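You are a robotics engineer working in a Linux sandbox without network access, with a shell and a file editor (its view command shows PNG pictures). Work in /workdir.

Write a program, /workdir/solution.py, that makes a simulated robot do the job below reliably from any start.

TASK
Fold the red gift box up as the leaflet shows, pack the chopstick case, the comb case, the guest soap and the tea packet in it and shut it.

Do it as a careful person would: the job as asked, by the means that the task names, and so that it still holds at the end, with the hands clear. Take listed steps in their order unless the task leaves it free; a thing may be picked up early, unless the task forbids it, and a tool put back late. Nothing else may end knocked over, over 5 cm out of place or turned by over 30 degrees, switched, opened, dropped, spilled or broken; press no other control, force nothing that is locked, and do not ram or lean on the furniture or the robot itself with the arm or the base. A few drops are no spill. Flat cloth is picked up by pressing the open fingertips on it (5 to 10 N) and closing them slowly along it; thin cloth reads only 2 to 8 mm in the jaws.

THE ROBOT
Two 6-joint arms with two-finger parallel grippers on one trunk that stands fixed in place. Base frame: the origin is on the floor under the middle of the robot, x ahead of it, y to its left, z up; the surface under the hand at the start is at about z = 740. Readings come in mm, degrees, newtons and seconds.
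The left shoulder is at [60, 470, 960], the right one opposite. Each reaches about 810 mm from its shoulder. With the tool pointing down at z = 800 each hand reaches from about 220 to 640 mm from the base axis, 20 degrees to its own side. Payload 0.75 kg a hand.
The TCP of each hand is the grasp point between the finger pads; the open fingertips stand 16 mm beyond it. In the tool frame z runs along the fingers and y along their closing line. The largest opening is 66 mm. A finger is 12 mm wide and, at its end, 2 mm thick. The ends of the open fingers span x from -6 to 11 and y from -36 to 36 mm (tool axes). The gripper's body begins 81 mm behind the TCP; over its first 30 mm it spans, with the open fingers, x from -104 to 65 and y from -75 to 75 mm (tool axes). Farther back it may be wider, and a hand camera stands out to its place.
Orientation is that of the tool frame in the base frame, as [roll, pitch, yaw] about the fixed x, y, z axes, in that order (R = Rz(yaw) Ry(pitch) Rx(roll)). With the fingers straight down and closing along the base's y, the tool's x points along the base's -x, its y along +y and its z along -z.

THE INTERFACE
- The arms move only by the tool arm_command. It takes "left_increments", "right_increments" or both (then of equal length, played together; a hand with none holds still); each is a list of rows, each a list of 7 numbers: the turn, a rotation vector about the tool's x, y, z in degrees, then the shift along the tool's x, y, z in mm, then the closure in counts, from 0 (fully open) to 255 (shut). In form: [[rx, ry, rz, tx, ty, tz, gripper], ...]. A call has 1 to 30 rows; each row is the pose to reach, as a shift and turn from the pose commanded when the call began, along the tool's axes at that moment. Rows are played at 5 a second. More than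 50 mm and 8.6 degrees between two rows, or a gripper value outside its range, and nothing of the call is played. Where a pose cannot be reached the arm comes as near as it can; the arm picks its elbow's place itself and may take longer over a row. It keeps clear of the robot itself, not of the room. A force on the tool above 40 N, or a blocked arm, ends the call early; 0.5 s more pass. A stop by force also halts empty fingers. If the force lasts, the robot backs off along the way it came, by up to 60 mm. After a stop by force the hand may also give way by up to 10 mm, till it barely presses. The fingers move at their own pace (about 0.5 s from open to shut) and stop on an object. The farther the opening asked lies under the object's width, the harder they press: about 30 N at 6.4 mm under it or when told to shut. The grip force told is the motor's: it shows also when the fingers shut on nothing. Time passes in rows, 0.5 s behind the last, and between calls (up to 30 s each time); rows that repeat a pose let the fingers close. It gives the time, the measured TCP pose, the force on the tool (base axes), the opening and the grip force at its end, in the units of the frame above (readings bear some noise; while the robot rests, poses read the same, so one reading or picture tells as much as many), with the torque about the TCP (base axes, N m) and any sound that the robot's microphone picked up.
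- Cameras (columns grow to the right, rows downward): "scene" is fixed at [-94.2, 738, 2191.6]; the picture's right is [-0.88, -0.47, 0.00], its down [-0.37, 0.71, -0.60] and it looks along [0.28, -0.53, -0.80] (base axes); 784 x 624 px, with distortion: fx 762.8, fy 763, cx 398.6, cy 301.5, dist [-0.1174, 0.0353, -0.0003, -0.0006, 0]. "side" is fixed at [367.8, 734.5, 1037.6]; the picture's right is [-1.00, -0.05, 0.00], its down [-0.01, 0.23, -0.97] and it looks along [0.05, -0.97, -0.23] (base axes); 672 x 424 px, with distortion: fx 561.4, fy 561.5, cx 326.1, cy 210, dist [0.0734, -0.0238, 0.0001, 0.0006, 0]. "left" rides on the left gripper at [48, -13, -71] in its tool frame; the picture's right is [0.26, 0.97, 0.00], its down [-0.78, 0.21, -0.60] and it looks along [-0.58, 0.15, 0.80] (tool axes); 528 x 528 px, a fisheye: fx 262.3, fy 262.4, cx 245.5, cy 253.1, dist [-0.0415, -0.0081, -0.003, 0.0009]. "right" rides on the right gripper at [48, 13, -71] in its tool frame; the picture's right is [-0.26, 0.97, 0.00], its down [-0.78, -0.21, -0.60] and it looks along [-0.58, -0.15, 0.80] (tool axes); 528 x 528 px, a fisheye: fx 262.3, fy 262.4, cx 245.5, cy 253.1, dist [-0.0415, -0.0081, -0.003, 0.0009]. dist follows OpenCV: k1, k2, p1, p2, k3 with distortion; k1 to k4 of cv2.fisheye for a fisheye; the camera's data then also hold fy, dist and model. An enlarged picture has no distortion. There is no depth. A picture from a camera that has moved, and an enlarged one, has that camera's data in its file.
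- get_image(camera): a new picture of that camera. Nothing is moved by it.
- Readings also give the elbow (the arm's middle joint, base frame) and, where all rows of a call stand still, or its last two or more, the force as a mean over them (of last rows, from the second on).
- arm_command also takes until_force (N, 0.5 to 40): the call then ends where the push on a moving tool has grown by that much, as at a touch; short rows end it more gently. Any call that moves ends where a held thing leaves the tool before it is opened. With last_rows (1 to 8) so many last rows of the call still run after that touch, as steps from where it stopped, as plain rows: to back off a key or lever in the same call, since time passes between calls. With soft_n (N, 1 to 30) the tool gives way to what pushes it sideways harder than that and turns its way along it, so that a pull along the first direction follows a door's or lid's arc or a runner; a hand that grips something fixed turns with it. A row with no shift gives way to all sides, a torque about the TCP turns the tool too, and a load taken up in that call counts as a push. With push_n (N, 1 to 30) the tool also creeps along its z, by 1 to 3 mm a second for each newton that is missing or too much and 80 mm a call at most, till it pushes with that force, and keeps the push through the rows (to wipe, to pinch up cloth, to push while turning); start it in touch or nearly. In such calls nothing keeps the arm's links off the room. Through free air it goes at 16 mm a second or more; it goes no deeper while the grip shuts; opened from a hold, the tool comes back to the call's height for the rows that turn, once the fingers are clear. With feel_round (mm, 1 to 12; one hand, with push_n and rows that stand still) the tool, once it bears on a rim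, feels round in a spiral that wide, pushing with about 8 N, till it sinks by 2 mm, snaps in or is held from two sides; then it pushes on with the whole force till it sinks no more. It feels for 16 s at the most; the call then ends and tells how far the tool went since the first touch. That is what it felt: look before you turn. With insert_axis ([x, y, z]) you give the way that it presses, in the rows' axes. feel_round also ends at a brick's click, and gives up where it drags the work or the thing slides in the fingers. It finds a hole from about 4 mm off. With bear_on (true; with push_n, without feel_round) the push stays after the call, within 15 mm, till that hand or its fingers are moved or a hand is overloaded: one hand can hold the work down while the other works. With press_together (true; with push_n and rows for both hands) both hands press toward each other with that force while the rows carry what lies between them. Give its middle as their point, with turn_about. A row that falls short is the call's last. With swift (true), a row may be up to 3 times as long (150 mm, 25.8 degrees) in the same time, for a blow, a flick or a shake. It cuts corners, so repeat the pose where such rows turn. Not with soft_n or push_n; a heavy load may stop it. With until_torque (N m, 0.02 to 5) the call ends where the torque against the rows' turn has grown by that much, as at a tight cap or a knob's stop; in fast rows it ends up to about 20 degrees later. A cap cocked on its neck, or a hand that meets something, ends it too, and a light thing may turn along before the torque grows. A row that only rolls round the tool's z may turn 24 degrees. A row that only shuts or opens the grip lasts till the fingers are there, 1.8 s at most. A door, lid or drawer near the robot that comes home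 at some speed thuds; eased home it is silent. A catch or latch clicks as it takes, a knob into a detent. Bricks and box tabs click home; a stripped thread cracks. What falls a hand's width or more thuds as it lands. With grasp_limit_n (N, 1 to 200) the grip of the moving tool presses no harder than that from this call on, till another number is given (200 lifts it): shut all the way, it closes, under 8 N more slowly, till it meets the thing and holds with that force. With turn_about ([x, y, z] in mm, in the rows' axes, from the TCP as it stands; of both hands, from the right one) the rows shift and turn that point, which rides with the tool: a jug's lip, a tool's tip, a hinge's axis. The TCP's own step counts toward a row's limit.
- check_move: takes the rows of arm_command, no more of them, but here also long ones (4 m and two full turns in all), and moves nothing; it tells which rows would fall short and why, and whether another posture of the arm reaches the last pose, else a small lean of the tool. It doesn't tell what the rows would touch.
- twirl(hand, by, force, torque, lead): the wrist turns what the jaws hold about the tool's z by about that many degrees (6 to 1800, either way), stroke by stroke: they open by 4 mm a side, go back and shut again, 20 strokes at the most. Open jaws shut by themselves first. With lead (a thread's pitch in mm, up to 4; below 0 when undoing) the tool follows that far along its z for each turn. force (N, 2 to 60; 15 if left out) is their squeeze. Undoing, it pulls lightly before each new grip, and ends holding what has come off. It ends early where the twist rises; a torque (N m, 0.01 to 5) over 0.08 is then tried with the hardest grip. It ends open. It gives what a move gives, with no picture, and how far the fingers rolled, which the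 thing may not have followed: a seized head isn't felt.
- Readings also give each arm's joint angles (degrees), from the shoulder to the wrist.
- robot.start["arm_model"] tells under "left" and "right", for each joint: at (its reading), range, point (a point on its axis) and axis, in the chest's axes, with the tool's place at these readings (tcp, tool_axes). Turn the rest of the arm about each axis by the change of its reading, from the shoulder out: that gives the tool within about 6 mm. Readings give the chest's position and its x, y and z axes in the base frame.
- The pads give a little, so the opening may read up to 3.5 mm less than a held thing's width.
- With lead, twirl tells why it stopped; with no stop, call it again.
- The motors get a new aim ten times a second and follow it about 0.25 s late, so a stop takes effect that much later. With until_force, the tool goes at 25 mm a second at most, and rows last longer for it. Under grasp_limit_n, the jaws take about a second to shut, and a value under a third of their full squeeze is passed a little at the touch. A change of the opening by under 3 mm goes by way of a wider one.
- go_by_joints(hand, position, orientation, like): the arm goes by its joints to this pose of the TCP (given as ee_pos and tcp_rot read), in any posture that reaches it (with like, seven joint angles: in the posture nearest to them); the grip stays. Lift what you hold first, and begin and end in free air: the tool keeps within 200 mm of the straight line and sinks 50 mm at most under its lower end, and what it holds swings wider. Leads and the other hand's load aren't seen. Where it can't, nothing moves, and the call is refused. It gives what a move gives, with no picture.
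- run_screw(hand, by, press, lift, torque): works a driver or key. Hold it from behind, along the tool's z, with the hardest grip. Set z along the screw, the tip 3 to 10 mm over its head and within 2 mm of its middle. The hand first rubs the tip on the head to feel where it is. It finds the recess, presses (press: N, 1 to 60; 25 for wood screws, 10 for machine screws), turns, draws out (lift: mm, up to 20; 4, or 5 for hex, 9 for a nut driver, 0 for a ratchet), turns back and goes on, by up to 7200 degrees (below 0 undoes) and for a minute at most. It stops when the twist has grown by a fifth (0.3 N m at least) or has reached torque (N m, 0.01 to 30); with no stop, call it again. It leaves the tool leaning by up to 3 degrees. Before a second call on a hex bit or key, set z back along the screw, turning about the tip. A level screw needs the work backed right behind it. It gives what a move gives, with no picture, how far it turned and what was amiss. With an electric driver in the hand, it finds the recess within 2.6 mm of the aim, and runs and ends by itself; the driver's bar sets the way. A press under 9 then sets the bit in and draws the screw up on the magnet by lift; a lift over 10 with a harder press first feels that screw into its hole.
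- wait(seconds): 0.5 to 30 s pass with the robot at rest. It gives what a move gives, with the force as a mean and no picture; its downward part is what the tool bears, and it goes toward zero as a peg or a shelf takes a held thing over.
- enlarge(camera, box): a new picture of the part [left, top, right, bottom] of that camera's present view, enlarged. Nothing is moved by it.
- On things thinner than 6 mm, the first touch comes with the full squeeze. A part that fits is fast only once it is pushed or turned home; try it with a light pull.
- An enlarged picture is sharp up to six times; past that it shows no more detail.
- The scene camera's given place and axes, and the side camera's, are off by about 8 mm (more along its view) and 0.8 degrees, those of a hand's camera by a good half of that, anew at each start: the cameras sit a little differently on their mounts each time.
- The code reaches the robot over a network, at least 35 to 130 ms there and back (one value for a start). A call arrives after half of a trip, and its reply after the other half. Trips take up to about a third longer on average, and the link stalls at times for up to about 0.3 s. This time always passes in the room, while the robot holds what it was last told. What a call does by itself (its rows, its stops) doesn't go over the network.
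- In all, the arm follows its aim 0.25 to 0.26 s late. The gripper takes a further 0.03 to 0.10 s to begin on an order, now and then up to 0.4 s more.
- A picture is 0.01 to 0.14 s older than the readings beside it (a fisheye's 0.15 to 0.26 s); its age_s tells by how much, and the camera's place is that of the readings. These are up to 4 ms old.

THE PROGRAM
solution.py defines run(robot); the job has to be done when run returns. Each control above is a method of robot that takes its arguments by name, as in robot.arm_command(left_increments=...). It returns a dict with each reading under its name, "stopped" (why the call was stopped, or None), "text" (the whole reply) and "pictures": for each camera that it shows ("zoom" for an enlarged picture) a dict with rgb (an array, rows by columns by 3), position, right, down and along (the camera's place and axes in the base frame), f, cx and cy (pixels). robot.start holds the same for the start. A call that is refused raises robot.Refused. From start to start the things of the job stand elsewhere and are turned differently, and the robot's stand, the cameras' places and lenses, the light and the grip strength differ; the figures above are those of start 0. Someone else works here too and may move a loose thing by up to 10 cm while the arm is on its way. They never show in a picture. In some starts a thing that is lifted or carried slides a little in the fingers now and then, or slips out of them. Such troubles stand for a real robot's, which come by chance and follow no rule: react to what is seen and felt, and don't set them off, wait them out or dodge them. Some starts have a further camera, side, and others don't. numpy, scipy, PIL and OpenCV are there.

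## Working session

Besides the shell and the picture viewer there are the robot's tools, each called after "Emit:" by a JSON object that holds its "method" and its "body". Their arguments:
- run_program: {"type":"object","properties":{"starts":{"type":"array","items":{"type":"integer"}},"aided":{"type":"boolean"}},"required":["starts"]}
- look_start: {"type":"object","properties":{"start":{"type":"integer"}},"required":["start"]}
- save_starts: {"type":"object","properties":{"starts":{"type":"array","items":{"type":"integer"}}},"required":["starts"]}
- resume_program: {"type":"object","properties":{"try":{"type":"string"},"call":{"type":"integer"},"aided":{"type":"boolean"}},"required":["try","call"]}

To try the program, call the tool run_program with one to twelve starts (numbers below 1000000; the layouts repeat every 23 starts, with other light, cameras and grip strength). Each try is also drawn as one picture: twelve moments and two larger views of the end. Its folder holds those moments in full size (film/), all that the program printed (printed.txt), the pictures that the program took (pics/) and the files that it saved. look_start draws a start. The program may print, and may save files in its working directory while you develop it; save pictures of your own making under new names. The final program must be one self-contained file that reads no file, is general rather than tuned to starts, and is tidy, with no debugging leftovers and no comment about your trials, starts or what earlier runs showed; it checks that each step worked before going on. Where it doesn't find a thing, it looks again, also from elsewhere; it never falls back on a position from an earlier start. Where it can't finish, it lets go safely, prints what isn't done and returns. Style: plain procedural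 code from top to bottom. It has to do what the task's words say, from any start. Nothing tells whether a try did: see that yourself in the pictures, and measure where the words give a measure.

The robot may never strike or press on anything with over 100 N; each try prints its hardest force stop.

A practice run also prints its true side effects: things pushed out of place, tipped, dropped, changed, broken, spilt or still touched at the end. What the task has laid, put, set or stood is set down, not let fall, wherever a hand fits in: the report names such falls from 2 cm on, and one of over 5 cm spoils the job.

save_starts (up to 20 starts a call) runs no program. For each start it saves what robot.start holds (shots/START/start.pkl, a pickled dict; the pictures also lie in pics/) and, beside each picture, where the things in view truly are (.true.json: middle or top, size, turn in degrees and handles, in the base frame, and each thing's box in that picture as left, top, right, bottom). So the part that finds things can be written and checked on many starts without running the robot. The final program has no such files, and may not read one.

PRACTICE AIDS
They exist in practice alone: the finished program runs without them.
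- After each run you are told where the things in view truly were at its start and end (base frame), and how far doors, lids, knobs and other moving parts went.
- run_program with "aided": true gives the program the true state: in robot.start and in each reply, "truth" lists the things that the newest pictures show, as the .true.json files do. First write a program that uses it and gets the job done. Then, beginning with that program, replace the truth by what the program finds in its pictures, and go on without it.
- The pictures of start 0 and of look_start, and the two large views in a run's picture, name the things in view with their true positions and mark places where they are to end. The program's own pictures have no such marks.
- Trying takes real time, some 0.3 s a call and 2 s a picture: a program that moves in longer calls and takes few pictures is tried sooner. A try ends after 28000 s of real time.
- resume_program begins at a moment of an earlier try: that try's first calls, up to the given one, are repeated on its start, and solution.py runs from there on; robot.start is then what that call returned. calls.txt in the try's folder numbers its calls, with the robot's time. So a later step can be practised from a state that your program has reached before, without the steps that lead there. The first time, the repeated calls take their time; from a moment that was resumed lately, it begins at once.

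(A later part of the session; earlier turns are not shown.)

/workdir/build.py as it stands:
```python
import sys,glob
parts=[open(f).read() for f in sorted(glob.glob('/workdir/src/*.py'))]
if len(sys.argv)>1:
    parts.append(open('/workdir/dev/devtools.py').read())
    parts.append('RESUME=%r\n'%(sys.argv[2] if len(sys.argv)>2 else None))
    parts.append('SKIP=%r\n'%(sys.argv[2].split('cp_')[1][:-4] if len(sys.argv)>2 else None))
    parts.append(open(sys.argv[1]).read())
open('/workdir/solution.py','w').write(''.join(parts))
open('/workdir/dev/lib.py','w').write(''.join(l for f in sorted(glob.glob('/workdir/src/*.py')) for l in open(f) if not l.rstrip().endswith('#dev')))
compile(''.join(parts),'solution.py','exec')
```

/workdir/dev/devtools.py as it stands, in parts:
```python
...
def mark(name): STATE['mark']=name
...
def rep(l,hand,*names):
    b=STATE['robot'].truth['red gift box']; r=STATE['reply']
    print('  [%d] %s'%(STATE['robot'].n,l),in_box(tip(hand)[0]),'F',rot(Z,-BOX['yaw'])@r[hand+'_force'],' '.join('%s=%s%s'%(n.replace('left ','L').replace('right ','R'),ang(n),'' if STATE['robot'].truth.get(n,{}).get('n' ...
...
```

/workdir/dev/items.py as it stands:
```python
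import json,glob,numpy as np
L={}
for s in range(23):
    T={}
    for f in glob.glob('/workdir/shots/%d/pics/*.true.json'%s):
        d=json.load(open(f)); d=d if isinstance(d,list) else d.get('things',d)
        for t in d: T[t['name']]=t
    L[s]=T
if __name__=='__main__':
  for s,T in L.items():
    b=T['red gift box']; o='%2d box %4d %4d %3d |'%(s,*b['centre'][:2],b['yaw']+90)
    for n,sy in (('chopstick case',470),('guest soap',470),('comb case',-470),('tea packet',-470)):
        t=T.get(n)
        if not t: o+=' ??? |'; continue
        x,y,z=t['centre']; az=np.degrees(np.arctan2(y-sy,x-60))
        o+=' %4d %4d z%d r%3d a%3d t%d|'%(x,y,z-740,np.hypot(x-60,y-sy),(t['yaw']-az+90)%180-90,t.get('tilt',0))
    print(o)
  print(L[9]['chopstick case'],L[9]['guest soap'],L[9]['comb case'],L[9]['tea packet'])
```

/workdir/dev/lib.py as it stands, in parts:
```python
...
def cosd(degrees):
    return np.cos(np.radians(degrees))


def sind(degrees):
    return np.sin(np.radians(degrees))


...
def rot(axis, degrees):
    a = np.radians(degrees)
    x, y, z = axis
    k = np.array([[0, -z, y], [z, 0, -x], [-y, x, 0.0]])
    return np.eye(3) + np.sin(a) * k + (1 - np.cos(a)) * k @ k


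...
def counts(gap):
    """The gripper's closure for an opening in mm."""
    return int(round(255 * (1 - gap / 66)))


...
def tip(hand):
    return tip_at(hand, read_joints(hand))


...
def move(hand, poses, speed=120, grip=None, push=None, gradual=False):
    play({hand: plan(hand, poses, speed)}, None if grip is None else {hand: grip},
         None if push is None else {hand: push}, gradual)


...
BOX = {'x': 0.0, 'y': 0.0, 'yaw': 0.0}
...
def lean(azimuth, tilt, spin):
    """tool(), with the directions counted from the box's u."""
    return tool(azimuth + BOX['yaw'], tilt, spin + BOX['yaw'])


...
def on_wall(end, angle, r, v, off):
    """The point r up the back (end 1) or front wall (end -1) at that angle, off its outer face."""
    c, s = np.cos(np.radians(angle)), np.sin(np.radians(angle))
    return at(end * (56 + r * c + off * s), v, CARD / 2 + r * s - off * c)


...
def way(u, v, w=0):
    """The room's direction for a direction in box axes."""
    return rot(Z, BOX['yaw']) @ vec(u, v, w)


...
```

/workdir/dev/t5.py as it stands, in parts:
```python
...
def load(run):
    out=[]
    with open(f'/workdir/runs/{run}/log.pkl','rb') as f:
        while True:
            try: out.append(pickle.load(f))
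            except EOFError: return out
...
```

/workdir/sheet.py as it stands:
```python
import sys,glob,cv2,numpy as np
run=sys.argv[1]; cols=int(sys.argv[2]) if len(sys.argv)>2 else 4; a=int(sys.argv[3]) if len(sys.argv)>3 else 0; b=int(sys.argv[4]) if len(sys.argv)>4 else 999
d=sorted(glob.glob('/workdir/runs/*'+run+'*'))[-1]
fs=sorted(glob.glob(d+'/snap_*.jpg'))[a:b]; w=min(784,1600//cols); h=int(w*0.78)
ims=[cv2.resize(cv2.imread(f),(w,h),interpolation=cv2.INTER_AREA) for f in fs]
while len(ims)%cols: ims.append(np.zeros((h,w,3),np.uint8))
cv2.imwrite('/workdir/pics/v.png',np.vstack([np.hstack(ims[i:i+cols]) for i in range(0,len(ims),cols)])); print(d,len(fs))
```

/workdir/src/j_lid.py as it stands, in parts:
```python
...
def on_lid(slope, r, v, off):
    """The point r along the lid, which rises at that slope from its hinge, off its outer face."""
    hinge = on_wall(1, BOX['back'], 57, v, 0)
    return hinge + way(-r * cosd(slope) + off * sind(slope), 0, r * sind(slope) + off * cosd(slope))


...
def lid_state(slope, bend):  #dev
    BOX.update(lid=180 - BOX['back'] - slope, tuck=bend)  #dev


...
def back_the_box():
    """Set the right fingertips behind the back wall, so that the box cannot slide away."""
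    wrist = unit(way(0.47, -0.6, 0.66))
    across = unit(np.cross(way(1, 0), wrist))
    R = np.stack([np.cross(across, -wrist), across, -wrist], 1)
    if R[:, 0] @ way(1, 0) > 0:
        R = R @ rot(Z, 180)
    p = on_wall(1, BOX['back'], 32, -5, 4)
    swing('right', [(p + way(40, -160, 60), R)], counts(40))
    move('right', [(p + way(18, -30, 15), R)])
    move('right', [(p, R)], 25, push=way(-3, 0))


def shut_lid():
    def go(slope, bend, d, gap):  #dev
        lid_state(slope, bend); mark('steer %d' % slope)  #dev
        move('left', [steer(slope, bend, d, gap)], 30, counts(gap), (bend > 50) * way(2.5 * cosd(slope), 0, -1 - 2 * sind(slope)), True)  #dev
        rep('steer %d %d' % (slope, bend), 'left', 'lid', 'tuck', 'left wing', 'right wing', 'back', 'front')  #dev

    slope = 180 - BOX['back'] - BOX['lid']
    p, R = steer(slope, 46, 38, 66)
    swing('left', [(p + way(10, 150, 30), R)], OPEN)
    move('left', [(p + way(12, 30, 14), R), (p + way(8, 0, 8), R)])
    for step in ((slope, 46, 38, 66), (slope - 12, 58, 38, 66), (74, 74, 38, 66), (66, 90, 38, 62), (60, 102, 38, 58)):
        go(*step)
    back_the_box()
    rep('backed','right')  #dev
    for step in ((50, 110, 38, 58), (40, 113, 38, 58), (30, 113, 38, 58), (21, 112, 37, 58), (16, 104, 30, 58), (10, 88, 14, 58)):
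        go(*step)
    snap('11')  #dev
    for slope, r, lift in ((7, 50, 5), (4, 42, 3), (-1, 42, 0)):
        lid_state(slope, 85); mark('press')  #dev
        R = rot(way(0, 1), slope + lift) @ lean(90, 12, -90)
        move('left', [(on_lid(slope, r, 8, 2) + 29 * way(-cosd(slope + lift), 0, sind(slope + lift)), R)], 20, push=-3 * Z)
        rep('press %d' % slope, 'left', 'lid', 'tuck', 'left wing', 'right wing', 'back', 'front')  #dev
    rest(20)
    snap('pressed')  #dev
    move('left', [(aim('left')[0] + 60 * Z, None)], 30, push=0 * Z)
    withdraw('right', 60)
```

Emit:
{"method": "resume_program", "body": {"try": "052_start9", "call": 407, "aided": true}}

```text
start 9: the program ran to its end; ended at 943 s after 39 calls; force stops 0; side effects: none; picture: runs/057_start9/film.png
truly, at the start (base frame, mm): red gift box middle [362.0, -110.0, 741.0], turned -92.0 degrees; chopstick case middle [322.0, 215.0, 748.0], turned -45.0 degrees; red gift box inside top [366.0, -110.0, 742.0], turned -92.0 degrees; comb case middle [309.0, -510.0, 748.0], turned -144.0 degrees; guest soap middle [538.0, 106.0, 749.0], turned 88.0 degrees; tea packet middle [552.0, -375.0, 749.0], turned 98.0 degrees; red gift box right inner wall middle [357.0, -300.0, 741.0], turned to 0.0 degrees (shut 90.0, open 0.0); red gift box right wall top middle [358.0, -270.0, 741.0], turned to 0.0 degrees (shut 90.0, open 0.0); red gift box left front ear middle [283.0, 15.0, 741.0], turned to -0.0 degrees (shut 90.0, open 0.0); red gift box right outer wall middle [359.0, -239.0, 741.0], turned to 0.0 degrees (shut 90.0, open 0.0); red gift box left outer wall middle [366.0, 20.0, 741.0], turned to 0.0 degrees (shut 90.0, open 0.0); red gift box left wall top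 middle [367.0, 51.0, 741.0], turned to 0.0 degrees (shut 90.0, open 0.0); red gift box right back ear middle [442.0, -235.0, 741.0], turned to 0.0 degrees (shut 90.0, open 0.0); red gift box left inner wall middle [367.0, 81.0, 741.0], turned to 0.0 degrees (shut 90.0, open 0.0); red gift box right front ear middle [276.0, -230.0, 741.0], turned to -0.0 degrees (shut 90.0, open 0.0); red gift box front wall middle [278.0, -107.0, 741.0], turned to 0.0 degrees (shut 90.0, open 0.0)
truly, at the end (base frame, mm): red gift box middle [341.0, -41.0, 741.0], turned -87.0 degrees; chopstick case middle [329.0, -41.0, 768.0], turned 93.0 degrees; comb case middle [340.0, -39.0, 750.0], turned -178.0 degrees; guest soap middle [360.0, 9.0, 751.0], turned -9.0 degrees; tea packet middle [347.0, -95.0, 751.0], turned -175.0 degrees; red gift box left lid wing middle [341.0, 51.0, 822.0], turned to 89.8 degrees (shut 90.0, open 0.0); red gift box right lid wing middle [349.0, -133.0, 822.0], turned to 92.3 degrees (shut 90.0, open 0.0); red gift box left wall top middle [337.0, 57.0, 798.0], turned to 91.0 degrees (shut 90.0, open 0.0); red gift box right wall top middle [346.0, -140.0, 798.0], turned to 90.5 degrees (shut 90.0, open 0.0); red gift box left front ear middle [303.0, 56.0, 770.0], turned to 89.5 degrees (shut 90.0, open 0.0); red gift box left outer wall middle [337.0, 60.0, 770.0], turned to 89.5 degrees (shut 90.0, open 0.0); red gift box right outer wall middle [346.0, -142.0, 770.0], turned to 89.5 degrees (shut 90.0, open 0.0); red gift box right front ear middle [313.0, -141.0, 770.0], turned to 89.5 degrees (shut 90.0, open 0.0); red gift box left inner wall middle [337.0, 55.0, 770.0], turned to 88.8 degrees (shut 90.0, open 0.0); red gift box right inner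 wall middle [346.0, -137.0, 770.0], turned to 89.0 degrees (shut 90.0, open 0.0); red gift box left back ear middle [369.0, 59.0, 769.0], turned to 89.5 degrees (shut 90.0, open 0.0)
truly, parts that move: red gift box right inner wall turns from 90 (shut) to 0 (open) degrees: 0 at the start, 0 to 89.4 on the way, 89 at the end; red gift box right wall top turns from 90 (shut) to 0 (open) degrees: 0 at the start, 0 to 90.7 on the way, 90.5 at the end; red gift box left front ear turns from 90 (shut) to 0 (open) degrees: -0 at the start, -0 to 89.6 on the way, 89.5 at the end; red gift box right outer wall turns from 90 (shut) to 0 (open) degrees: 0 at the start, 0 to 89.5 on the way, 89.5 at the end; red gift box left outer wall turns from 90 (shut) to 0 (open) degrees: 0 at the start, 0 to 90 on the way, 89.5 at the end; red gift box left wall top turns from 90 (shut) to 0 (open) degrees: 0 at the start, 0 to 91.3 on the way, 91 at the end; red gift box right back ear turns from 90 (shut) to 0 (open) degrees: 0 at the start, 0 to 89.5 on the way, 89.5 at the end; red gift box left inner wall turns from 90 (shut) to 0 (open) degrees: 0 at the start, 0 to 89.2 on the way, 88.8 at the end
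g=89.9 Rwing=92.4 back=86.9 front=85.3 [340.0, -41.0, 741.0] 5.0 0 gap 57.8
  [425] steer 30 113 [-10.2   6.5  84.9] F [-0.5  1.6  3.9] lid=53.7 tuck=119.6 Lwing=89.9 Rwing=92.4 back=86.9 front=85.3 [340.0, -41.0, 741.0] 5.0 0 gap 57.8
  [426] steer 21 112 [-12.    6.3  72.9] F [ 1.8 -6.   2.3] lid=63.2 tuck=121.3 Lwing=89.9 Rwing=92.4 back=87.0 front=85.3 [340.0, -41.0, 741.0] 5.0 0 gap 58.0
  [427] steer 16 104 [-14.9   7.5  70.4] F [-1.4  8.   2.2] lid=67.6 tuck=118.7 Lwing=89.9 Rwing=92.4 back=87.0 front=85.3 [340.0, -40.0, 741.0] 5.0 0 gap 58.2
  [428] steer 10 88 [-18.5   7.8  71.9] F [-5.  11.3  5. ] lid=73.7 tuck=113.8 Lwing=89.9 Rwing=92.4 back=87.1 front=85.3 [339.0, -40.0, 741.0] 5.0 0 gap 58.7
[429 846s] 11 | ([339.0, -40.0, 741.0], 5.0, 0) back=87 front=85 Lbackear=90? Lfrontear=90 Linner=89 Louter=90? Ltop=91 Lwing=90 lid=74 Rbackear=90 Rfrontear=90? Rinner=89 Router=90? Rtop=91? Rwing=92 tuck=114
  [430] press 7 [-15.1   5.2  86.2] F [-8.8 14.7 14.1] lid=66.3 tuck=113.5 Lwing=89.9 Rwing=92.4 back=87.1 front=85.3 [340.0, -43.0, 741.0] 5.0 0 gap 60.1
  [431] press 4 [-15.5   0.4  81.1] F [ 1.9 -9.  10.1] lid=70.4 tuck=113.4 Lwing=89.9 Rwing=92.4 back=87.1 front=85.3 [342.0, -47.0, 741.0] 5.0 0 gap 60.0
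  [432] press -1 [-17.8  -0.5  70.8] F [  1.2 -10.1   5.7] lid=78.3 tuck=113.4 Lwing=89.9 Rwing=92.4 back=87.0 front=85.3 [342.0, -48.0, 741.0] 5.0 0 gap 60.1
[434 872s] pressed | ([343.0, -48.0, 741.0], 5.0, 0) back=87 front=85 Lbackear=90? Lfrontear=90 Linner=89 Louter=90? Ltop=91 Lwing=90 lid=78 Rbackear=90 Rfrontear=90? Rinner=89? Router=90? Rtop=91? Rwing=92 tuck=111
[437 876s] free | ([341.0, -43.0, 741.0], 3.0, 0) back=87 front=85 Lbackear=90? Lfrontear=90? Linner=89? Louter=90? Ltop=91 Lwing=90 lid=56 Rbackear=90 Rfrontear=90? Rinner=89 Router=90? Rtop=90 Rwing=92 tuck=78
  [441] after [-37.3 218.6 150.2] F [ 1.9 -2.9 -0.9] lid=48.5? tuck=70.5? Lwing=89.8 Rwing=92.3 back=87.1? front=85.3? [341.0, -41.0, 741.0] 3.0 0 gap 57.5
  [443] after [-37.4 218.4 151.4] F [ 0.4 -2.  -0.9] lid=48.5? tuck=70.5? Lwing=89.8 Rwing=92.3 back=87.1? front=85.3? [341.0, -41.0, 741.0] 3.0 0 gap 57.5
  [445] after [-37.2 218.5 152.2] F [ 0.7 -1.7 -0.1] lid=48.5? tuck=70.5? Lwing=89.8 Rwing=92.3 back=87.1? front=85.3? [341.0, -41.0, 741.0] 3.0 0 gap 57.5
[446 943s] end | ([341.0, -41.0, 741.0], 3.0, 0) back=87? front=85? Lbackear=90? Lfrontear=90 Linner=89 Louter=90 Ltop=91 Lwing=90 lid=48? Rbackear=90 Rfrontear=90 Rinner=89 Router=90 Rtop=90 Rwing=92 tuck=70?
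```

```bash
cd /workdir && cat runs/057_start9/printed.txt | cut -c1-200 | head -12; python3 sheet.py 057 2
```

```text
  [415] steer 96 46 [ 64.6   7.7 168. ] F [13.2 -9.5 -4.4] lid=-1.3 tuck=49.6 Lwing=89.9 Rwing=92.4 back=85.3 front=85.4? [343.0, -41.0, 741.0] 4.0 0 gap 65.8
  [416] steer 84 58 [ 40.4   9.3 155.6] F [11.8 -9.6 -3.4] lid=10.0 tuck=64.5 Lwing=89.9 Rwing=92.4 back=85.3 front=85.4 [343.0, -41.0, 741.0] 4.0 0 gap 65.8
  [417] steer 74 74 [ 23.7   9.  143.6] F [11.3 -9.5 -2.4] lid=18.2 tuck=81.7 Lwing=89.9 Rwing=92.4 back=85.4 front=85.4 [343.0, -41.0, 741.0] 4.0 0 gap 65.8
  [418] steer 66 90 [ 12.7   8.2 132.2] F [  9.2 -10.7  -1.9] lid=24.7 tuck=95.9 Lwing=89.9 Rwing=92.4 back=86.1 front=85.4 [343.0, -41.0, 741.0] 4.0 0 gap 61.4
  [419] steer 60 102 [  6.4   7.1 120.4] F [ 7.8 -9.4 -1.2] lid=28.6 tuck=109.6 Lwing=89.9 Rwing=92.4 back=86.8 front=85.4 [341.0, -41.0, 741.0] 5.0 0 gap 58.4
  [422] backed [64.  -6.1 37.2] F [3.8 1.3 1.7]  [341.0, -41.0, 741.0] 5.0 0 gap 40.1
  [423] steer 50 110 [ -0.8   7.7 105.7] F [-6.9  9.2  2.2] lid=38.6 tuck=116.0 Lwing=89.9 Rwing=92.4 back=86.9 front=85.4 [341.0, -41.0, 741.0] 5.0 0 gap 57.7
  [424] steer 40 113 [-5.8  7.7 94.5] F [-4.2  8.7  2.2] lid=46.5 tuck=118.8 Lwing=89.9 Rwing=92.4 back=86.9 front=85.3 [340.0, -41.0, 741.0] 5.0 0 gap 57.8
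  [425] steer 30 113 [-10.2   6.5  84.9] F [-0.5  1.6  3.9] lid=53.7 tuck=119.6 Lwing=89.9 Rwing=92.4 back=86.9 front=85.3 [340.0, -41.0, 741.0] 5.0 0 gap 57.8
  [426] steer 21 112 [-12.    6.3  72.9] F [ 1.8 -6.   2.3] lid=63.2 tuck=121.3 Lwing=89.9 Rwing=92.4 back=87.0 front=85.3 [340.0, -41.0, 741.0] 5.0 0 gap 58.0
  [427] steer 16 104 [-14.9   7.5  70.4] F [-1.4  8.   2.2] lid=67.6 tuck=118.7 Lwing=89.9 Rwing=92.4 back=87.0 front=85.3 [340.0, -40.0, 741.0] 5.0 0 gap 58.2
  [428] steer 10 88 [-18.5   7.8  71.9] F [-5.  11.3  5. ] lid=73.7 tuck=113.8 Lwing=89.9 Rwing=92.4 back=87.1 front=85.3 [339.0, -40.0, 741.0] 5.0 0 gap 58.7
/workdir/runs/057_start9 4
```

View /workdir/pics/v.png

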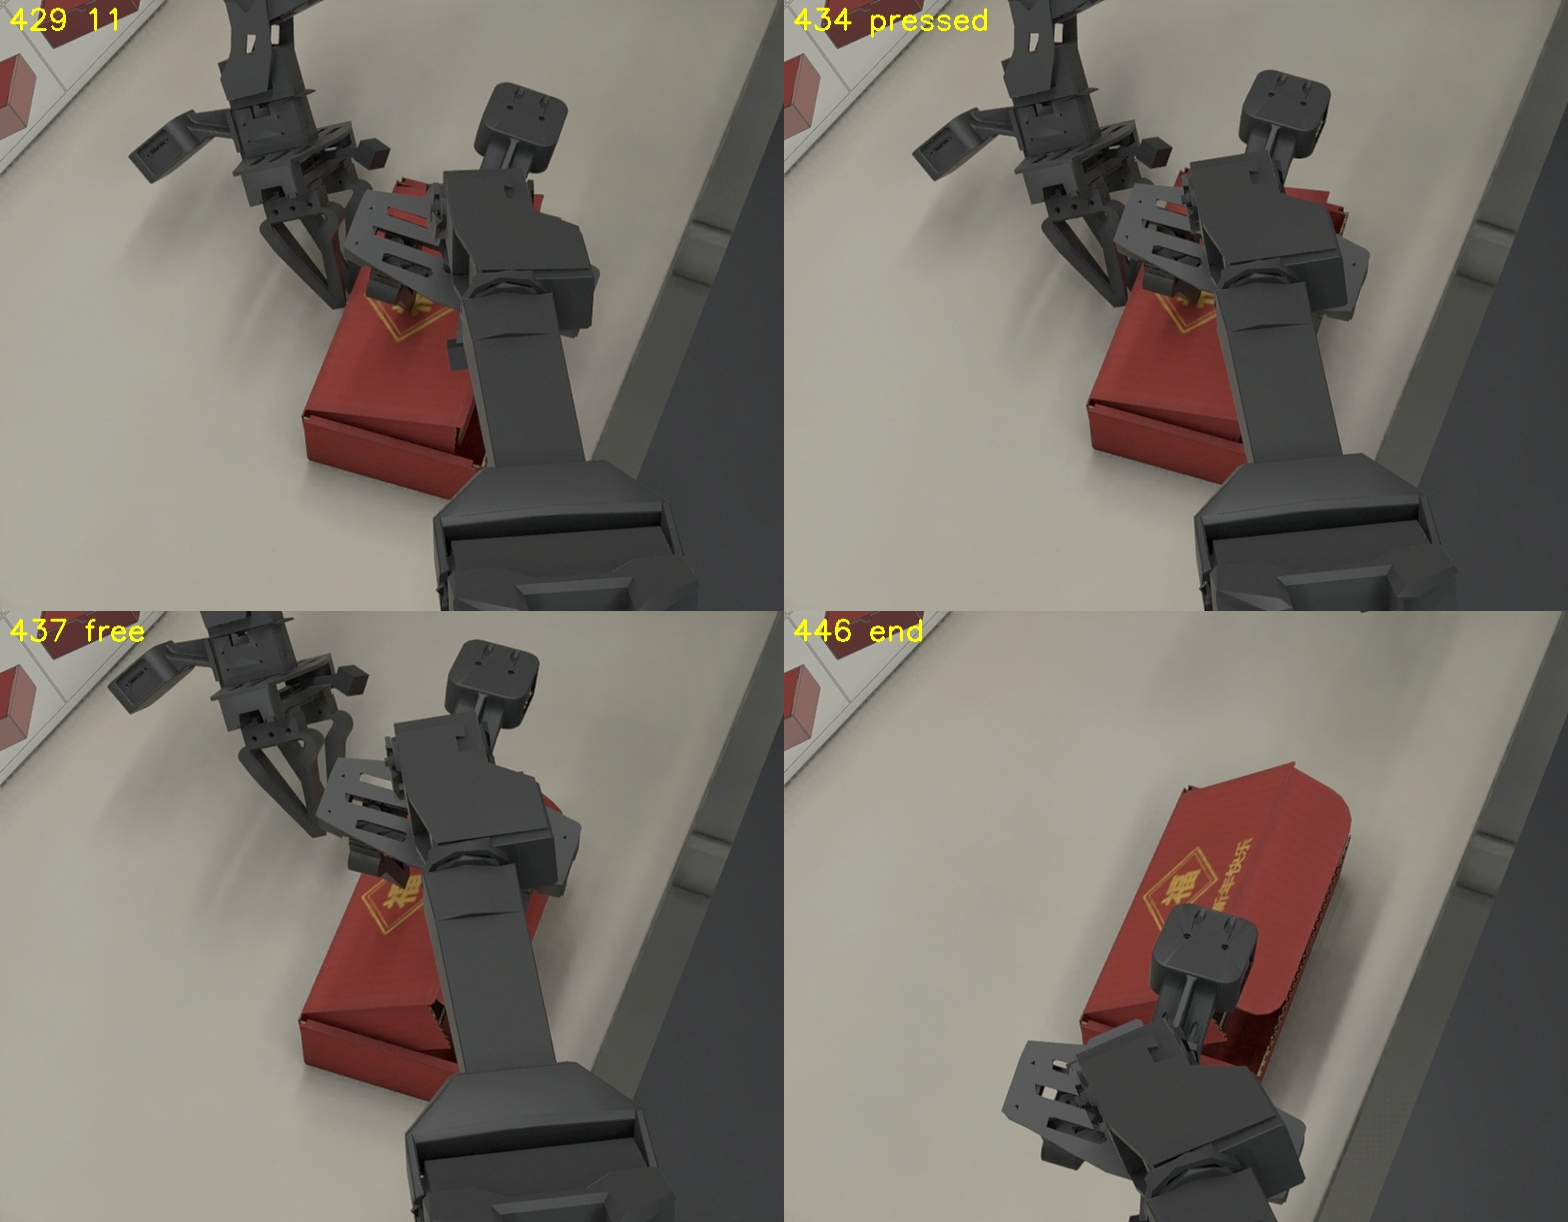

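```bash
cd /workdir && python3 - <<'E'
s=open('src/j_lid.py').read()
s=s.replace("way(2.5 * cosd(slope), 0, -1 - 2 * sind(slope))","way(1.2 * cosd(slope), 0, -3.5)")
s=s.replace("((slope, 46, 38, 66), (slope - 12, 58, 38, 66), (74, 74, 38, 66), (66, 90, 38, 62), (60, 102, 38, 58))","((slope, 46, 38, 66), (slope - 12, 58, 38, 66), (74, 74, 37, 62), (66, 88, 36, 58), (60, 98, 35, 54))")
s=s.replace("((50, 110, 38, 58), (40, 113, 38, 58), (30, 113, 38, 58), (21, 112, 37, 58), (16, 104, 30, 58), (10, 88, 14, 58))","((50, 105, 34, 50), (40, 107, 33, 50), (30, 107, 33, 50), (18, 105, 32, 50))")
a=s.index("    for slope, r, lift in"); b=s.index("        rep('press")
s=s[:a]+'''    for slope, forward, gap in ((13, 13, 58), (7, 2, 66), (-1, -6, 66)):
        lid_state(slope, 85); mark('press')  #dev
        R = rot(way(0, -1), forward) @ lean(90, 12, -90)
        move('left', [(on_lid(slope, 68, 8, 2) - gap / 2 * way(cosd(forward), 0, sind(forward)), R)], 20, counts(gap), -5 * Z, True)
'''+s[b:]
s=s.replace("on_wall(1, BOX['back'], 32, -5, 4)","on_wall(1, BOX['back'], 32, -5, 6)").replace("25, push=way(-3, 0))","25)")
open('src/j_lid.py','w').write(s)
E
python3 build.py dev/y1.py /workdir/runs/052_start9/cp_close.pkl && python3 dry.py 9 f 2>&1 | tail -30
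```

```text
dry ok, time 127
close Lfish/leftwing:1 Lrail/board:19
steer 97 Lfp/lid:-1 Lfm/tuck:1
steer 85 Lfp/lid:-1 Lfm/tuck:1
steer 74 Lfp/lid:-1 Lfm/tuck:1
steer 66 Lfp/lid:-1 Lfm/tuck:1
steer 60 Lfp/lid:0 Lfm/tuck:1 Rfp/back:-0 Rfp/lid:0 Rfm/table:16 Rfm/back:2  !! right SH 63
steer 50 Lfm/tuck:1 Lfp/lid:3
steer 40 Lfm/tuck:1 Lfp/lid:1
steer 30 Lfm/tuck:-0 Lfp/lid:2
steer 18 Lfm/tuck:-1 Lfp/lid:1
press Lfm/front:2 Lfm/tuck:-2 Lfp/lid:0  !! right SH 62
```

Emit:
{"method": "resume_program", "body": {"try": "052_start9", "call": 407, "aided": true}}

```text
start 9: the program ran to its end; ended at 942 s after 37 calls; force stops 0; side effects: none; picture: runs/058_start9/film.png
truly, at the start (base frame, mm): red gift box middle [362.0, -110.0, 741.0], turned -92.0 degrees; chopstick case middle [322.0, 215.0, 748.0], turned -45.0 degrees; red gift box inside top [366.0, -110.0, 742.0], turned -92.0 degrees; comb case middle [309.0, -510.0, 748.0], turned -144.0 degrees; guest soap middle [538.0, 106.0, 749.0], turned 88.0 degrees; tea packet middle [552.0, -375.0, 749.0], turned 98.0 degrees; red gift box right inner wall middle [357.0, -300.0, 741.0], turned to 0.0 degrees (shut 90.0, open 0.0); red gift box right wall top middle [358.0, -270.0, 741.0], turned to 0.0 degrees (shut 90.0, open 0.0); red gift box left front ear middle [283.0, 15.0, 741.0], turned to -0.0 degrees (shut 90.0, open 0.0); red gift box right outer wall middle [359.0, -239.0, 741.0], turned to 0.0 degrees (shut 90.0, open 0.0); red gift box left outer wall middle [366.0, 20.0, 741.0], turned to 0.0 degrees (shut 90.0, open 0.0); red gift box left wall top middle [367.0, 51.0, 741.0], turned to 0.0 degrees (shut 90.0, open 0.0); red gift box right back ear middle [442.0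, -235.0, 741.0], turned to 0.0 degrees (shut 90.0, open 0.0); red gift box left inner wall middle [367.0, 81.0, 741.0], turned to 0.0 degrees (shut 90.0, open 0.0); red gift box right front ear middle [276.0, -230.0, 741.0], turned to -0.0 degrees (shut 90.0, open 0.0); red gift box front wall middle [278.0, -107.0, 741.0], turned to 0.0 degrees (shut 90.0, open 0.0)
truly, at the end (base frame, mm): red gift box middle [340.0, -40.0, 741.0], turned -85.0 degrees; chopstick case middle [328.0, -40.0, 768.0], turned 94.0 degrees; comb case middle [340.0, -38.0, 750.0], turned -176.0 degrees; guest soap middle [357.0, 11.0, 751.0], turned -7.0 degrees; tea packet middle [348.0, -93.0, 751.0], turned -173.0 degrees; red gift box left wall top middle [332.0, 58.0, 798.0], turned to 91.1 degrees (shut 90.0, open 0.0); red gift box right wall top middle [349.0, -139.0, 798.0], turned to 90.5 degrees (shut 90.0, open 0.0); red gift box left front ear middle [299.0, 55.0, 770.0], turned to 89.5 degrees (shut 90.0, open 0.0); red gift box left outer wall middle [332.0, 61.0, 770.0], turned to 89.5 degrees (shut 90.0, open 0.0); red gift box right front ear middle [315.0, -141.0, 770.0], turned to 89.5 degrees (shut 90.0, open 0.0); red gift box left lid wing middle [336.0, 52.0, 775.0], turned to 89.9 degrees (shut 90.0, open 0.0); red gift box right outer wall middle [349.0, -141.0, 770.0], turned to 89.5 degrees (shut 90.0, open 0.0); red gift box left inner wall middle [333.0, 56.0, 770.0], turned to 88.9 degrees (shut 90.0, open 0.0); red gift box right inner wall middle [348.0, -136.0, 770.0], turned to 89.1 degrees (shut 90.0, open 0.0); red gift box right lid wing middle [351.0, -131.0, 775.0], turned to 92.3 degrees (shut 90.0, open 0.0); red gift box left back ear middle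 [365.0, 61.0, 769.0], turned to 89.5 degrees (shut 90.0, open 0.0)
truly, parts that move: red gift box right inner wall turns from 90 (shut) to 0 (open) degrees: 0 at the start, 0 to 89.4 on the way, 89.1 at the end; red gift box right wall top turns from 90 (shut) to 0 (open) degrees: 0 at the start, 0 to 90.7 on the way, 90.5 at the end; red gift box left front ear turns from 90 (shut) to 0 (open) degrees: -0 at the start, -0 to 89.6 on the way, 89.5 at the end; red gift box right outer wall turns from 90 (shut) to 0 (open) degrees: 0 at the start, 0 to 89.5 on the way, 89.5 at the end; red gift box left outer wall turns from 90 (shut) to 0 (open) degrees: 0 at the start, 0 to 90 on the way, 89.5 at the end; red gift box left wall top turns from 90 (shut) to 0 (open) degrees: 0 at the start, 0 to 91.3 on the way, 91.1 at the end; red gift box right back ear turns from 90 (shut) to 0 (open) degrees: 0 at the start, 0 to 89.5 on the way, 89.5 at the end; red gift box left inner wall turns from 90 (shut) to 0 (open) degrees: 0 at the start, 0 to 89.2 on the way, 88.9 at the end
] backed [64.5 -5.9 35.1] F [-6.7 -4.   3.1]  [340.0, -41.0, 741.0] 5.0 0 gap 40.6
  [423] steer 50 105 [ -5.2   6.5 112.4] F [ 4.1 -7.7 -1.6] lid=39.4 tuck=114.5 Lwing=89.9 Rwing=92.4 back=86.9 front=85.3 [339.0, -41.0, 741.0] 5.0 0 gap 49.0
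  [424] steer 40 107 [-13.    7.8 100. ] F [-4.9 10.8  1.9] lid=48.7 tuck=114.7 Lwing=89.9 Rwing=92.4 back=87.0 front=85.3 [339.0, -41.0, 741.0] 5.0 0 gap 50.5
  [425] steer 30 107 [-18.9   6.8  89.3] F [ 0.8 -1.3  5. ] lid=56.9 tuck=114.5 Lwing=89.9 Rwing=92.4 back=87.0 front=85.3 [339.0, -41.0, 741.0] 5.0 0 gap 50.4
  [426] steer 18 105 [-23.8   6.4  73.7] F [ 0.4 -2.2  5.1] lid=68.9 tuck=114.4 Lwing=89.9 Rwing=92.4 back=87.0 front=85.3 [339.0, -41.0, 741.0] 5.0 0 gap 50.3
[427 844s] 11 | ([339.0, -41.0, 741.0], 5.0, 0) back=87 front=85 Lbackear=90? Lfrontear=90 Linner=89 Louter=90? Ltop=91 Lwing=90 lid=69 Rbackear=90 Rfrontear=90? Rinner=89 Router=90? Rtop=91? Rwing=92 tuck=114
  [428] press 13 [-31.4  10.5  66.7] F [-3.  10.3  3. ] lid=80.1 tuck=93.3 Lwing=89.9 Rwing=92.3 back=87.0 front=85.3 [341.0, -40.0, 741.0] 5.0 0 gap 58.0
  [429] press 7 [-36.7  11.   64. ] F [-3.1 12.1  2.8] lid=87.8 tuck=89.5 Lwing=89.9 Rwing=92.3 back=87.0 front=85.3 [340.0, -39.0, 741.0] 5.0 0 gap 66.2
  [430] press -1 [-37.8  10.7  61.1] F [-5.1 11.9  3.6] lid=95.1 tuck=84.0 Lwing=89.9 Rwing=92.3 back=87.1 front=85.3 [340.0, -39.0, 741.0] 5.0 0 gap 66.1
[432 870s] pressed | ([340.0, -40.0, 741.0], 5.0, 0) back=87 front=85 Lbackear=90? Lfrontear=90 Linner=89 Louter=90 Ltop=91 Lwing=90 lid=95 Rbackear=90 Rfrontear=90? Rinner=89? Router=90? Rtop=91? Rwing=92 tuck=84
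[435 875s] free | ([340.0, -40.0, 741.0], 5.0, 0) back=87 front=85 Lbackear=90? Lfrontear=90? Linner=89? Louter=90? Ltop=91 Lwing=90 lid=95 Rbackear=90 Rfrontear=90? Rinner=89 Router=90 Rtop=90 Rwing=92 tuck=84
  [439] after [-36.5 218.3 150.9] F [ 2.1 -3.  -2.2] lid=95.1? tuck=84.0? Lwing=89.9 Rwing=92.3 back=87.1? front=85.3? [340.0, -40.0, 741.0] 5.0 0 gap 66.0
  [441] after [-36.4 218.3 152.1] F [ 1.4 -1.3 -1.9] lid=95.1? tuck=84.0? Lwing=89.9 Rwing=92.3 back=87.1? front=85.3? [340.0, -40.0, 741.0] 5.0 0 gap 66.0
  [443] after [-36.4 218.3 152.8] F [ 0.1 -0.  -1.6] lid=95.1? tuck=84.0? Lwing=89.9 Rwing=92.3 back=87.1? front=85.3? [340.0, -40.0, 741.0] 5.0 0 gap 66.0
[444 942s] end | ([340.0, -40.0, 741.0], 5.0, 0) back=87? front=85? Lbackear=90 Lfrontear=90 Linner=89 Louter=90 Ltop=91 Lwing=90 lid=95? Rbackear=90? Rfrontear=90 Rinner=89 Router=90 Rtop=90 Rwing=92 tuck=84?
```

```bash
cd /workdir && cat runs/058_start9/printed.txt | cut -c1-200 | head -9; python3 sheet.py 058 2
```

```text
  [415] steer 96 46 [ 64.    7.5 167.1] F [13.4 -9.8 -4.6] lid=-0.9 tuck=49.6 Lwing=89.9 Rwing=92.4 back=85.3 front=85.4? [343.0, -41.0, 741.0] 4.0 0 gap 65.8
  [416] steer 84 58 [ 40.2   9.3 154.9] F [11.7 -9.6 -3.4] lid=10.2 tuck=65.4 Lwing=89.9 Rwing=92.4 back=85.3 front=85.4 [343.0, -41.0, 741.0] 4.0 0 gap 65.8
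  [417] steer 74 74 [ 22.8   9.6 144.7] F [10.  -8.  -2.2] lid=18.6 tuck=82.1 Lwing=89.9 Rwing=92.4 back=85.6 front=85.4 [343.0, -41.0, 741.0] 4.0 0 gap 62.3
  [418] steer 66 88 [ 11.1   7.8 133.9] F [  9.7 -12.   -0.8] lid=24.0 tuck=97.0 Lwing=89.9 Rwing=92.4 back=86.1 front=85.4 [340.0, -41.0, 741.0] 5.0 0 gap 58.1
  [419] steer 60 98 [  4.3   6.9 124.4] F [  9.2 -11.6  -0.9] lid=29.9 tuck=106.3 Lwing=89.9 Rwing=92.4 back=86.5 front=85.4 [340.0, -41.0, 741.0] 5.0 0 gap 54.0
  [422] backed [64.5 -5.9 35.1] F [-6.7 -4.   3.1]  [340.0, -41.0, 741.0] 5.0 0 gap 40.6
  [423] steer 50 105 [ -5.2   6.5 112.4] F [ 4.1 -7.7 -1.6] lid=39.4 tuck=114.5 Lwing=89.9 Rwing=92.4 back=86.9 front=85.3 [339.0, -41.0, 741.0] 5.0 0 gap 49.0
  [424] steer 40 107 [-13.    7.8 100. ] F [-4.9 10.8  1.9] lid=48.7 tuck=114.7 Lwing=89.9 Rwing=92.4 back=87.0 front=85.3 [339.0, -41.0, 741.0] 5.0 0 gap 50.5
  [425] steer 30 107 [-18.9   6.8  89.3] F [ 0.8 -1.3  5. ] lid=56.9 tuck=114.5 Lwing=89.9 Rwing=92.4 back=87.0 front=85.3 [339.0, -41.0, 741.0] 5.0 0 gap 50.4
/workdir/runs/058_start9 4
```

View /workdir/pics/v.png

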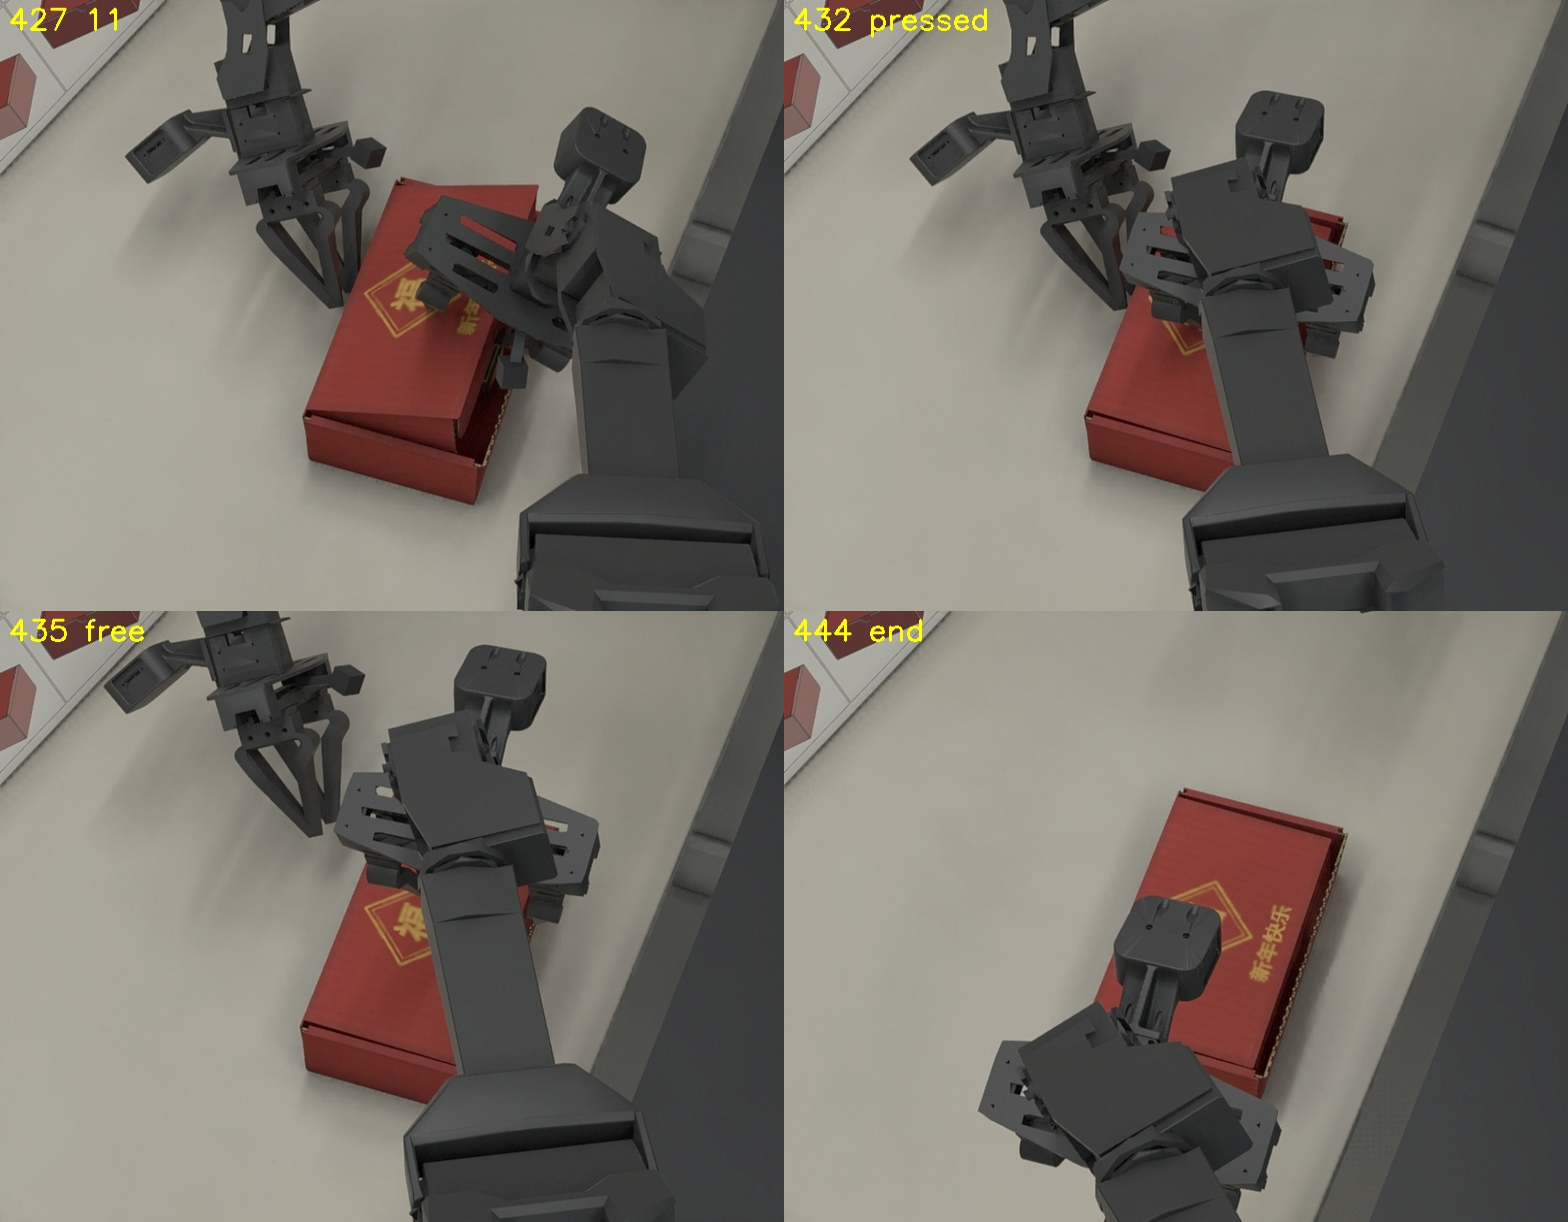

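```bash
cd /workdir
cp -r src /tmp/src_058; python3 dev/items.py; python3 - <<'E'
import pickle,json,numpy as np
np.set_printoptions(precision=2,suppress=True,linewidth=200)
for s in range(23):
    d=pickle.load(open(f'/workdir/shots/{s}/start.pkl','rb')); p=d['pictures']['scene']
    print(s,np.round(p['position']),np.array(p['along']),p['rgb'].shape,round(p['f']),list(d['pictures']),np.round(d['left_ee_pos']),np.round(d['right_ee_pos']))
E
```

```text
 0 box  388 -198 -19 |  323  181 z8 r390 a  4 t0|  525   72 z9 r612 a 64 t0|  441 -465 z8 r381 a-15 t0|  553 -480 z9 r493 a  4 t0|
 1 box  371 -160  -5 |  406  178 z8 r452 a 20 t0|  341  293 z9 r332 a 27 t0|  572 -459 z8 r512 a-77 t0|  559 -361 z9 r510 a-16 t0|
 2 box  402 -102 -37 |  324  193 z8 r382 a-79 t0|  502  108 z11 r571 a-67 t3|  300 -528 z8 r246 a-50 t0|  413 -440 z9 r354 a-36 t0|
 3 box  354 -122  29 |  342  250 z8 r357 a-13 t0|  521  156 z9 r557 a-52 t0|  422 -419 z8 r365 a  5 t0|  587 -398 z9 r531 a 14 t0|
 4 box  374 -106  27 |  261  217 z8 r323 a-35 t0|  610   84 z10 r671 a 75 t2|  298 -530 z8 r245 a 51 t0|  474 -404 z9 r419 a  3 t0|
 5 box  363 -113 -10 |  397  193 z8 r436 a 62 t0|  406  285 z9 r392 a 59 t0|  296 -409 z8 r243 a-89 t0|  441 -380 z9 r391 a 10 t0|
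 6 box  325  -95   3 |  380  208 z8 r413 a-79 t0|  544  100 z9 r609 a-58 t0|  463 -514 z8 r405 a-63 t0|  552 -351 z9 r506 a-13 t0|
 7 box  345  -85  30 |  396  224 z8 r416 a 29 t0|  518  134 z10 r568 a-11 t2|  282 -401 z8 r232 a-82 t0|  459 -384 z9 r408 a 68 t0|
 8 box  406 -130 -32 |  602   90 z8 r661 a  0 t0|  455  140 z9 r514 a-28 t0|  362 -393 z8 r311 a 62 t0|  682 -351 z9 r633 a  2 t0|
 9 box  362 -110  -2 |  322  215 z8 r365 a  0 t0|  538  106 z9 r600 a-54 t0|  309 -510 z8 r252 a 45 t0|  552 -375 z9 r501 a 87 t0|
10 box  369  -85  22 |  326  253 z8 r343 a 40 t0|  592  150 z9 r620 a-53 t0|  400 -446 z8 r340 a 41 t0|  592 -260 z9 r571 a 13 t0|
11 box  340  -68 -24 |  393  214 z8 r420 a-24 t0|  554  142 z9 r592 a-46 t0|  331 -492 z8 r271 a-73 t0|  572 -325 z9 r532 a-24 t0|
12 box  349 -140  32 |  331  254 z8 r346 a-87 t0|  525  131 z9 r575 a 60 t0|  529 -472 z8 r469 a-76 t0|  389 -413 z9 r333 a 52 t0|
13 box  344  -84  -8 |  555  127 z8 r602 a 88 t0|  390  191 z9 r432 a-69 t0|  496 -406 z8 r440 a 80 t0|  288 -428 z9 r231 a-49 t0|
14 box  356 -157 -30 |  342  232 z8 r369 a 22 t0|  573  113 z9 r624 a  4 t0|  288 -518 z8 r232 a 87 t0|  578 -415 z9 r520 a 29 t0|
15 box  353  -89 -27 |  365  226 z8 r390 a 57 t0|  584  107 z9 r637 a-24 t0|  396 -340 z8 r360 a 18 t0|  587 -325 z9 r546 a-59 t0|
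16 box  351 -118  -8 |  579  137 z8 r616 a 86 t0|  293  176 z9 r375 a 26 t0|  437 -411 z8 r381 a  0 t0|  473 -508 z9 r414 a 67 t0|
17 box  377  -44 -21 |  419  248 z8 r422 a 88 t0|  535  134 z9 r581 a-18 t0|  341 -398 z8 r290 a 80 t0|  544 -312 z9 r509 a-11 t0|
18 box  355  -90 -29 |  388  246 z8 r397 a 34 t0|  577  145 z9 r610 a 75 t0|  558 -391 z8 r504 a-18 t0|  335 -456 z9 r275 a-19 t0|
19 box  340 -159 -22 |  463  164 z8 r506 a-30 t0|  601  106 z9 r652 a 69 t0|  558 -307 z10 r523 a -1 t0|  585 -427 z9 r526 a-58 t0|
20 box  368 -181 -13 |  363  216 z8 r395 a -4 t0|  604   91 z9 r663 a 28 t0|  435 -442 z8 r376 a 36 t0|  589 -301 z11 r555 a  8 t0|
21 box  362 -182  33 |  386  152 z8 r455 a 41 t0|  333  262 z9 r343 a 32 t0|  308 -419 z8 r253 a-43 t0|  590 -396 z9 r535 a 57 t0|
22 box  370  -95  31 |  339  176 z8 r405 a 53 t0|  451  260 z9 r443 a-60 t0|  590 -310 z8 r553 a-69 t0|  350 -512 z9 r293 a 11 t0|
{'name': 'chopstick case', 'centre': [322.0, 215.0, 748.0], 'size': [140.0, 26.0, 17.0], 'yaw': -45.0, 'tilt': 0, 'foot_top_z': [740.0, 757.0], 'box': [304, 148, 390, 212]} {'name': 'guest soap', 'centre': [538.0, 106.0, 749.0], 'size': [62.0, 40.0, 18.0], 'yaw': 88.0, 'tilt': 0, 'foot_top_z': [740.0, 758.0], 'box': [229, 259, 267, 286]} {'name': 'comb case', 'centre': [309.0, -510.0, 748.0], 'size': [85.0, 36.0, 16.0], 'yaw': -144.0, 'tilt': 0, 'foot_top_z': [740.0, 756.0], 'box': [-18, 109, 9, 155]} {'name': 'tea packet', 'centre': [552.0, -375.0, 749.0], 'size': [58.0, 42.0, 18.0], 'yaw': 98.0, 'tilt': 0, 'foot_top_z': [740.0, 758.0]}
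0 [ -94.  738. 2192.] [ 0.28 -0.53 -0.8 ] (624, 784, 3) 763 ['scene', 'right', 'left', 'side'] [ 350.   34. 1028.] [ 352. -306. 1067.]
1 [ 627.  432. 1639.] [-0.19 -0.54 -0.82] (624, 784, 3) 603 ['scene', 'right', 'left', 'side'] [350.  30. 998.] [ 398. -353. 1005.]
2 [   3.  857. 1586.] [ 0.32 -0.74 -0.59] (624, 784, 3) 763 ['scene', 'right', 'left', 'side'] [287.   5. 943.] [ 441. -381. 1035.]
3 [ 745.  470. 1540.] [-0.36 -0.59 -0.72] (624, 784, 3) 676 ['scene', 'right', 'left', 'side'] [346.  65. 984.] [ 335. -248. 1064.]
4 [ 274.  414. 1664.] [ 0.15 -0.5  -0.85] (624, 784, 3) 511 ['scene', 'right', 'left', 'side'] [ 288.   19. 1064.] [ 437. -376. 1007.]
5 [ 340.  761. 1358.] [ 0.12 -0.78 -0.61] (624, 784, 3) 763 ['scene', 'right', 'left', 'side'] [ 351.   30. 1000.] [ 409. -289. 1036.]
6 [-574.  806. 1889.] [ 0.56 -0.54 -0.63] (624, 784, 3) 763 ['scene', 'right', 'left', 'side'] [350.  34. 970.] [ 346. -232. 1018.]
7 [ 648.  369. 1626.] [-0.25 -0.52 -0.82] (624, 784, 3) 572 ['scene', 'right', 'left', 'side'] [ 287.   25. 1069.] [ 469. -291.  971.]
8 [  87.  829. 1576.] [ 0.27 -0.77 -0.57] (624, 784, 3) 763 ['scene', 'right', 'left', 'side'] [ 283.   53. 1060.] [ 349. -230. 1014.]
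9 [ 110.  574. 1908.] [ 0.22 -0.51 -0.83] (624, 784, 3) 712 ['scene', 'right', 'left', 'side'] [ 287.   25. 1044.] [ 381. -355. 1024.]
10 [ 634.  527. 1463.] [-0.26 -0.68 -0.69] (624, 784, 3) 621 ['scene', 'right', 'left', 'side'] [344.  77. 999.] [ 360. -274. 1029.]
11 [ 439.  468. 1644.] [ 0.   -0.54 -0.84] (624, 784, 3) 609 ['scene', 'right', 'left', 'side'] [ 280.   70. 1048.] [ 427. -296.  976.]
12 [-189.  467. 1901.] [ 0.41 -0.43 -0.8 ] (624, 784, 3) 763 ['scene', 'right', 'left', 'side'] [348.  51. 965.] [ 451. -340. 1012.]
13 [ 184.  633. 1356.] [ 0.22 -0.77 -0.6 ] (624, 784, 3) 662 ['scene', 'right', 'left', 'side'] [ 288.   13. 1050.] [ 402. -324. 1025.]
14 [ 230.  655. 1356.] [ 0.22 -0.78 -0.59] (624, 784, 3) 600 ['scene', 'right', 'left', 'side'] [ 350.   39. 1023.] [ 396. -404. 1029.]
15 [ 654.  611. 1372.] [-0.25 -0.76 -0.6 ] (624, 784, 3) 720 ['scene', 'right', 'left', 'side'] [347.  59. 993.] [ 373. -274.  968.]
16 [-246. 1062. 1753.] [ 0.39 -0.73 -0.57] (624, 784, 3) 763 ['scene', 'right', 'left', 'side'] [347.  62. 991.] [ 395. -414. 1045.]
17 [ 615.  533. 1537.] [-0.21 -0.63 -0.75] (624, 784, 3) 585 ['scene', 'right', 'left', 'side'] [399. 120. 965.] [ 400. -223. 1007.]
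18 [ 693.  712. 1778.] [-0.24 -0.64 -0.73] (624, 784, 3) 763 ['scene', 'right', 'left', 'side'] [ 351.   30. 1031.] [ 406. -310. 1063.]
19 [  46.  910. 1516.] [ 0.28 -0.81 -0.52] (624, 784, 3) 763 ['scene', 'right', 'left', 'side'] [347.  55. 977.] [ 426. -421.  980.]
20 [ 754.  400. 1518.] [-0.37 -0.58 -0.72] (624, 784, 3) 647 ['scene', 'right', 'left', 'side'] [ 287.   23. 1074.] [ 424. -308.  985.]
21 [ 448.  871. 1730.] [-0.03 -0.73 -0.68] (624, 784, 3) 763 ['scene', 'right', 'left', 'side'] [ 287.   19. 1046.] [ 414. -375.  986.]
22 [ 533.  513. 1610.] [-0.12 -0.57 -0.82] (624, 784, 3) 640 ['scene', 'right', 'left', 'side'] [351.  26. 984.] [ 404. -269. 1042.]
```

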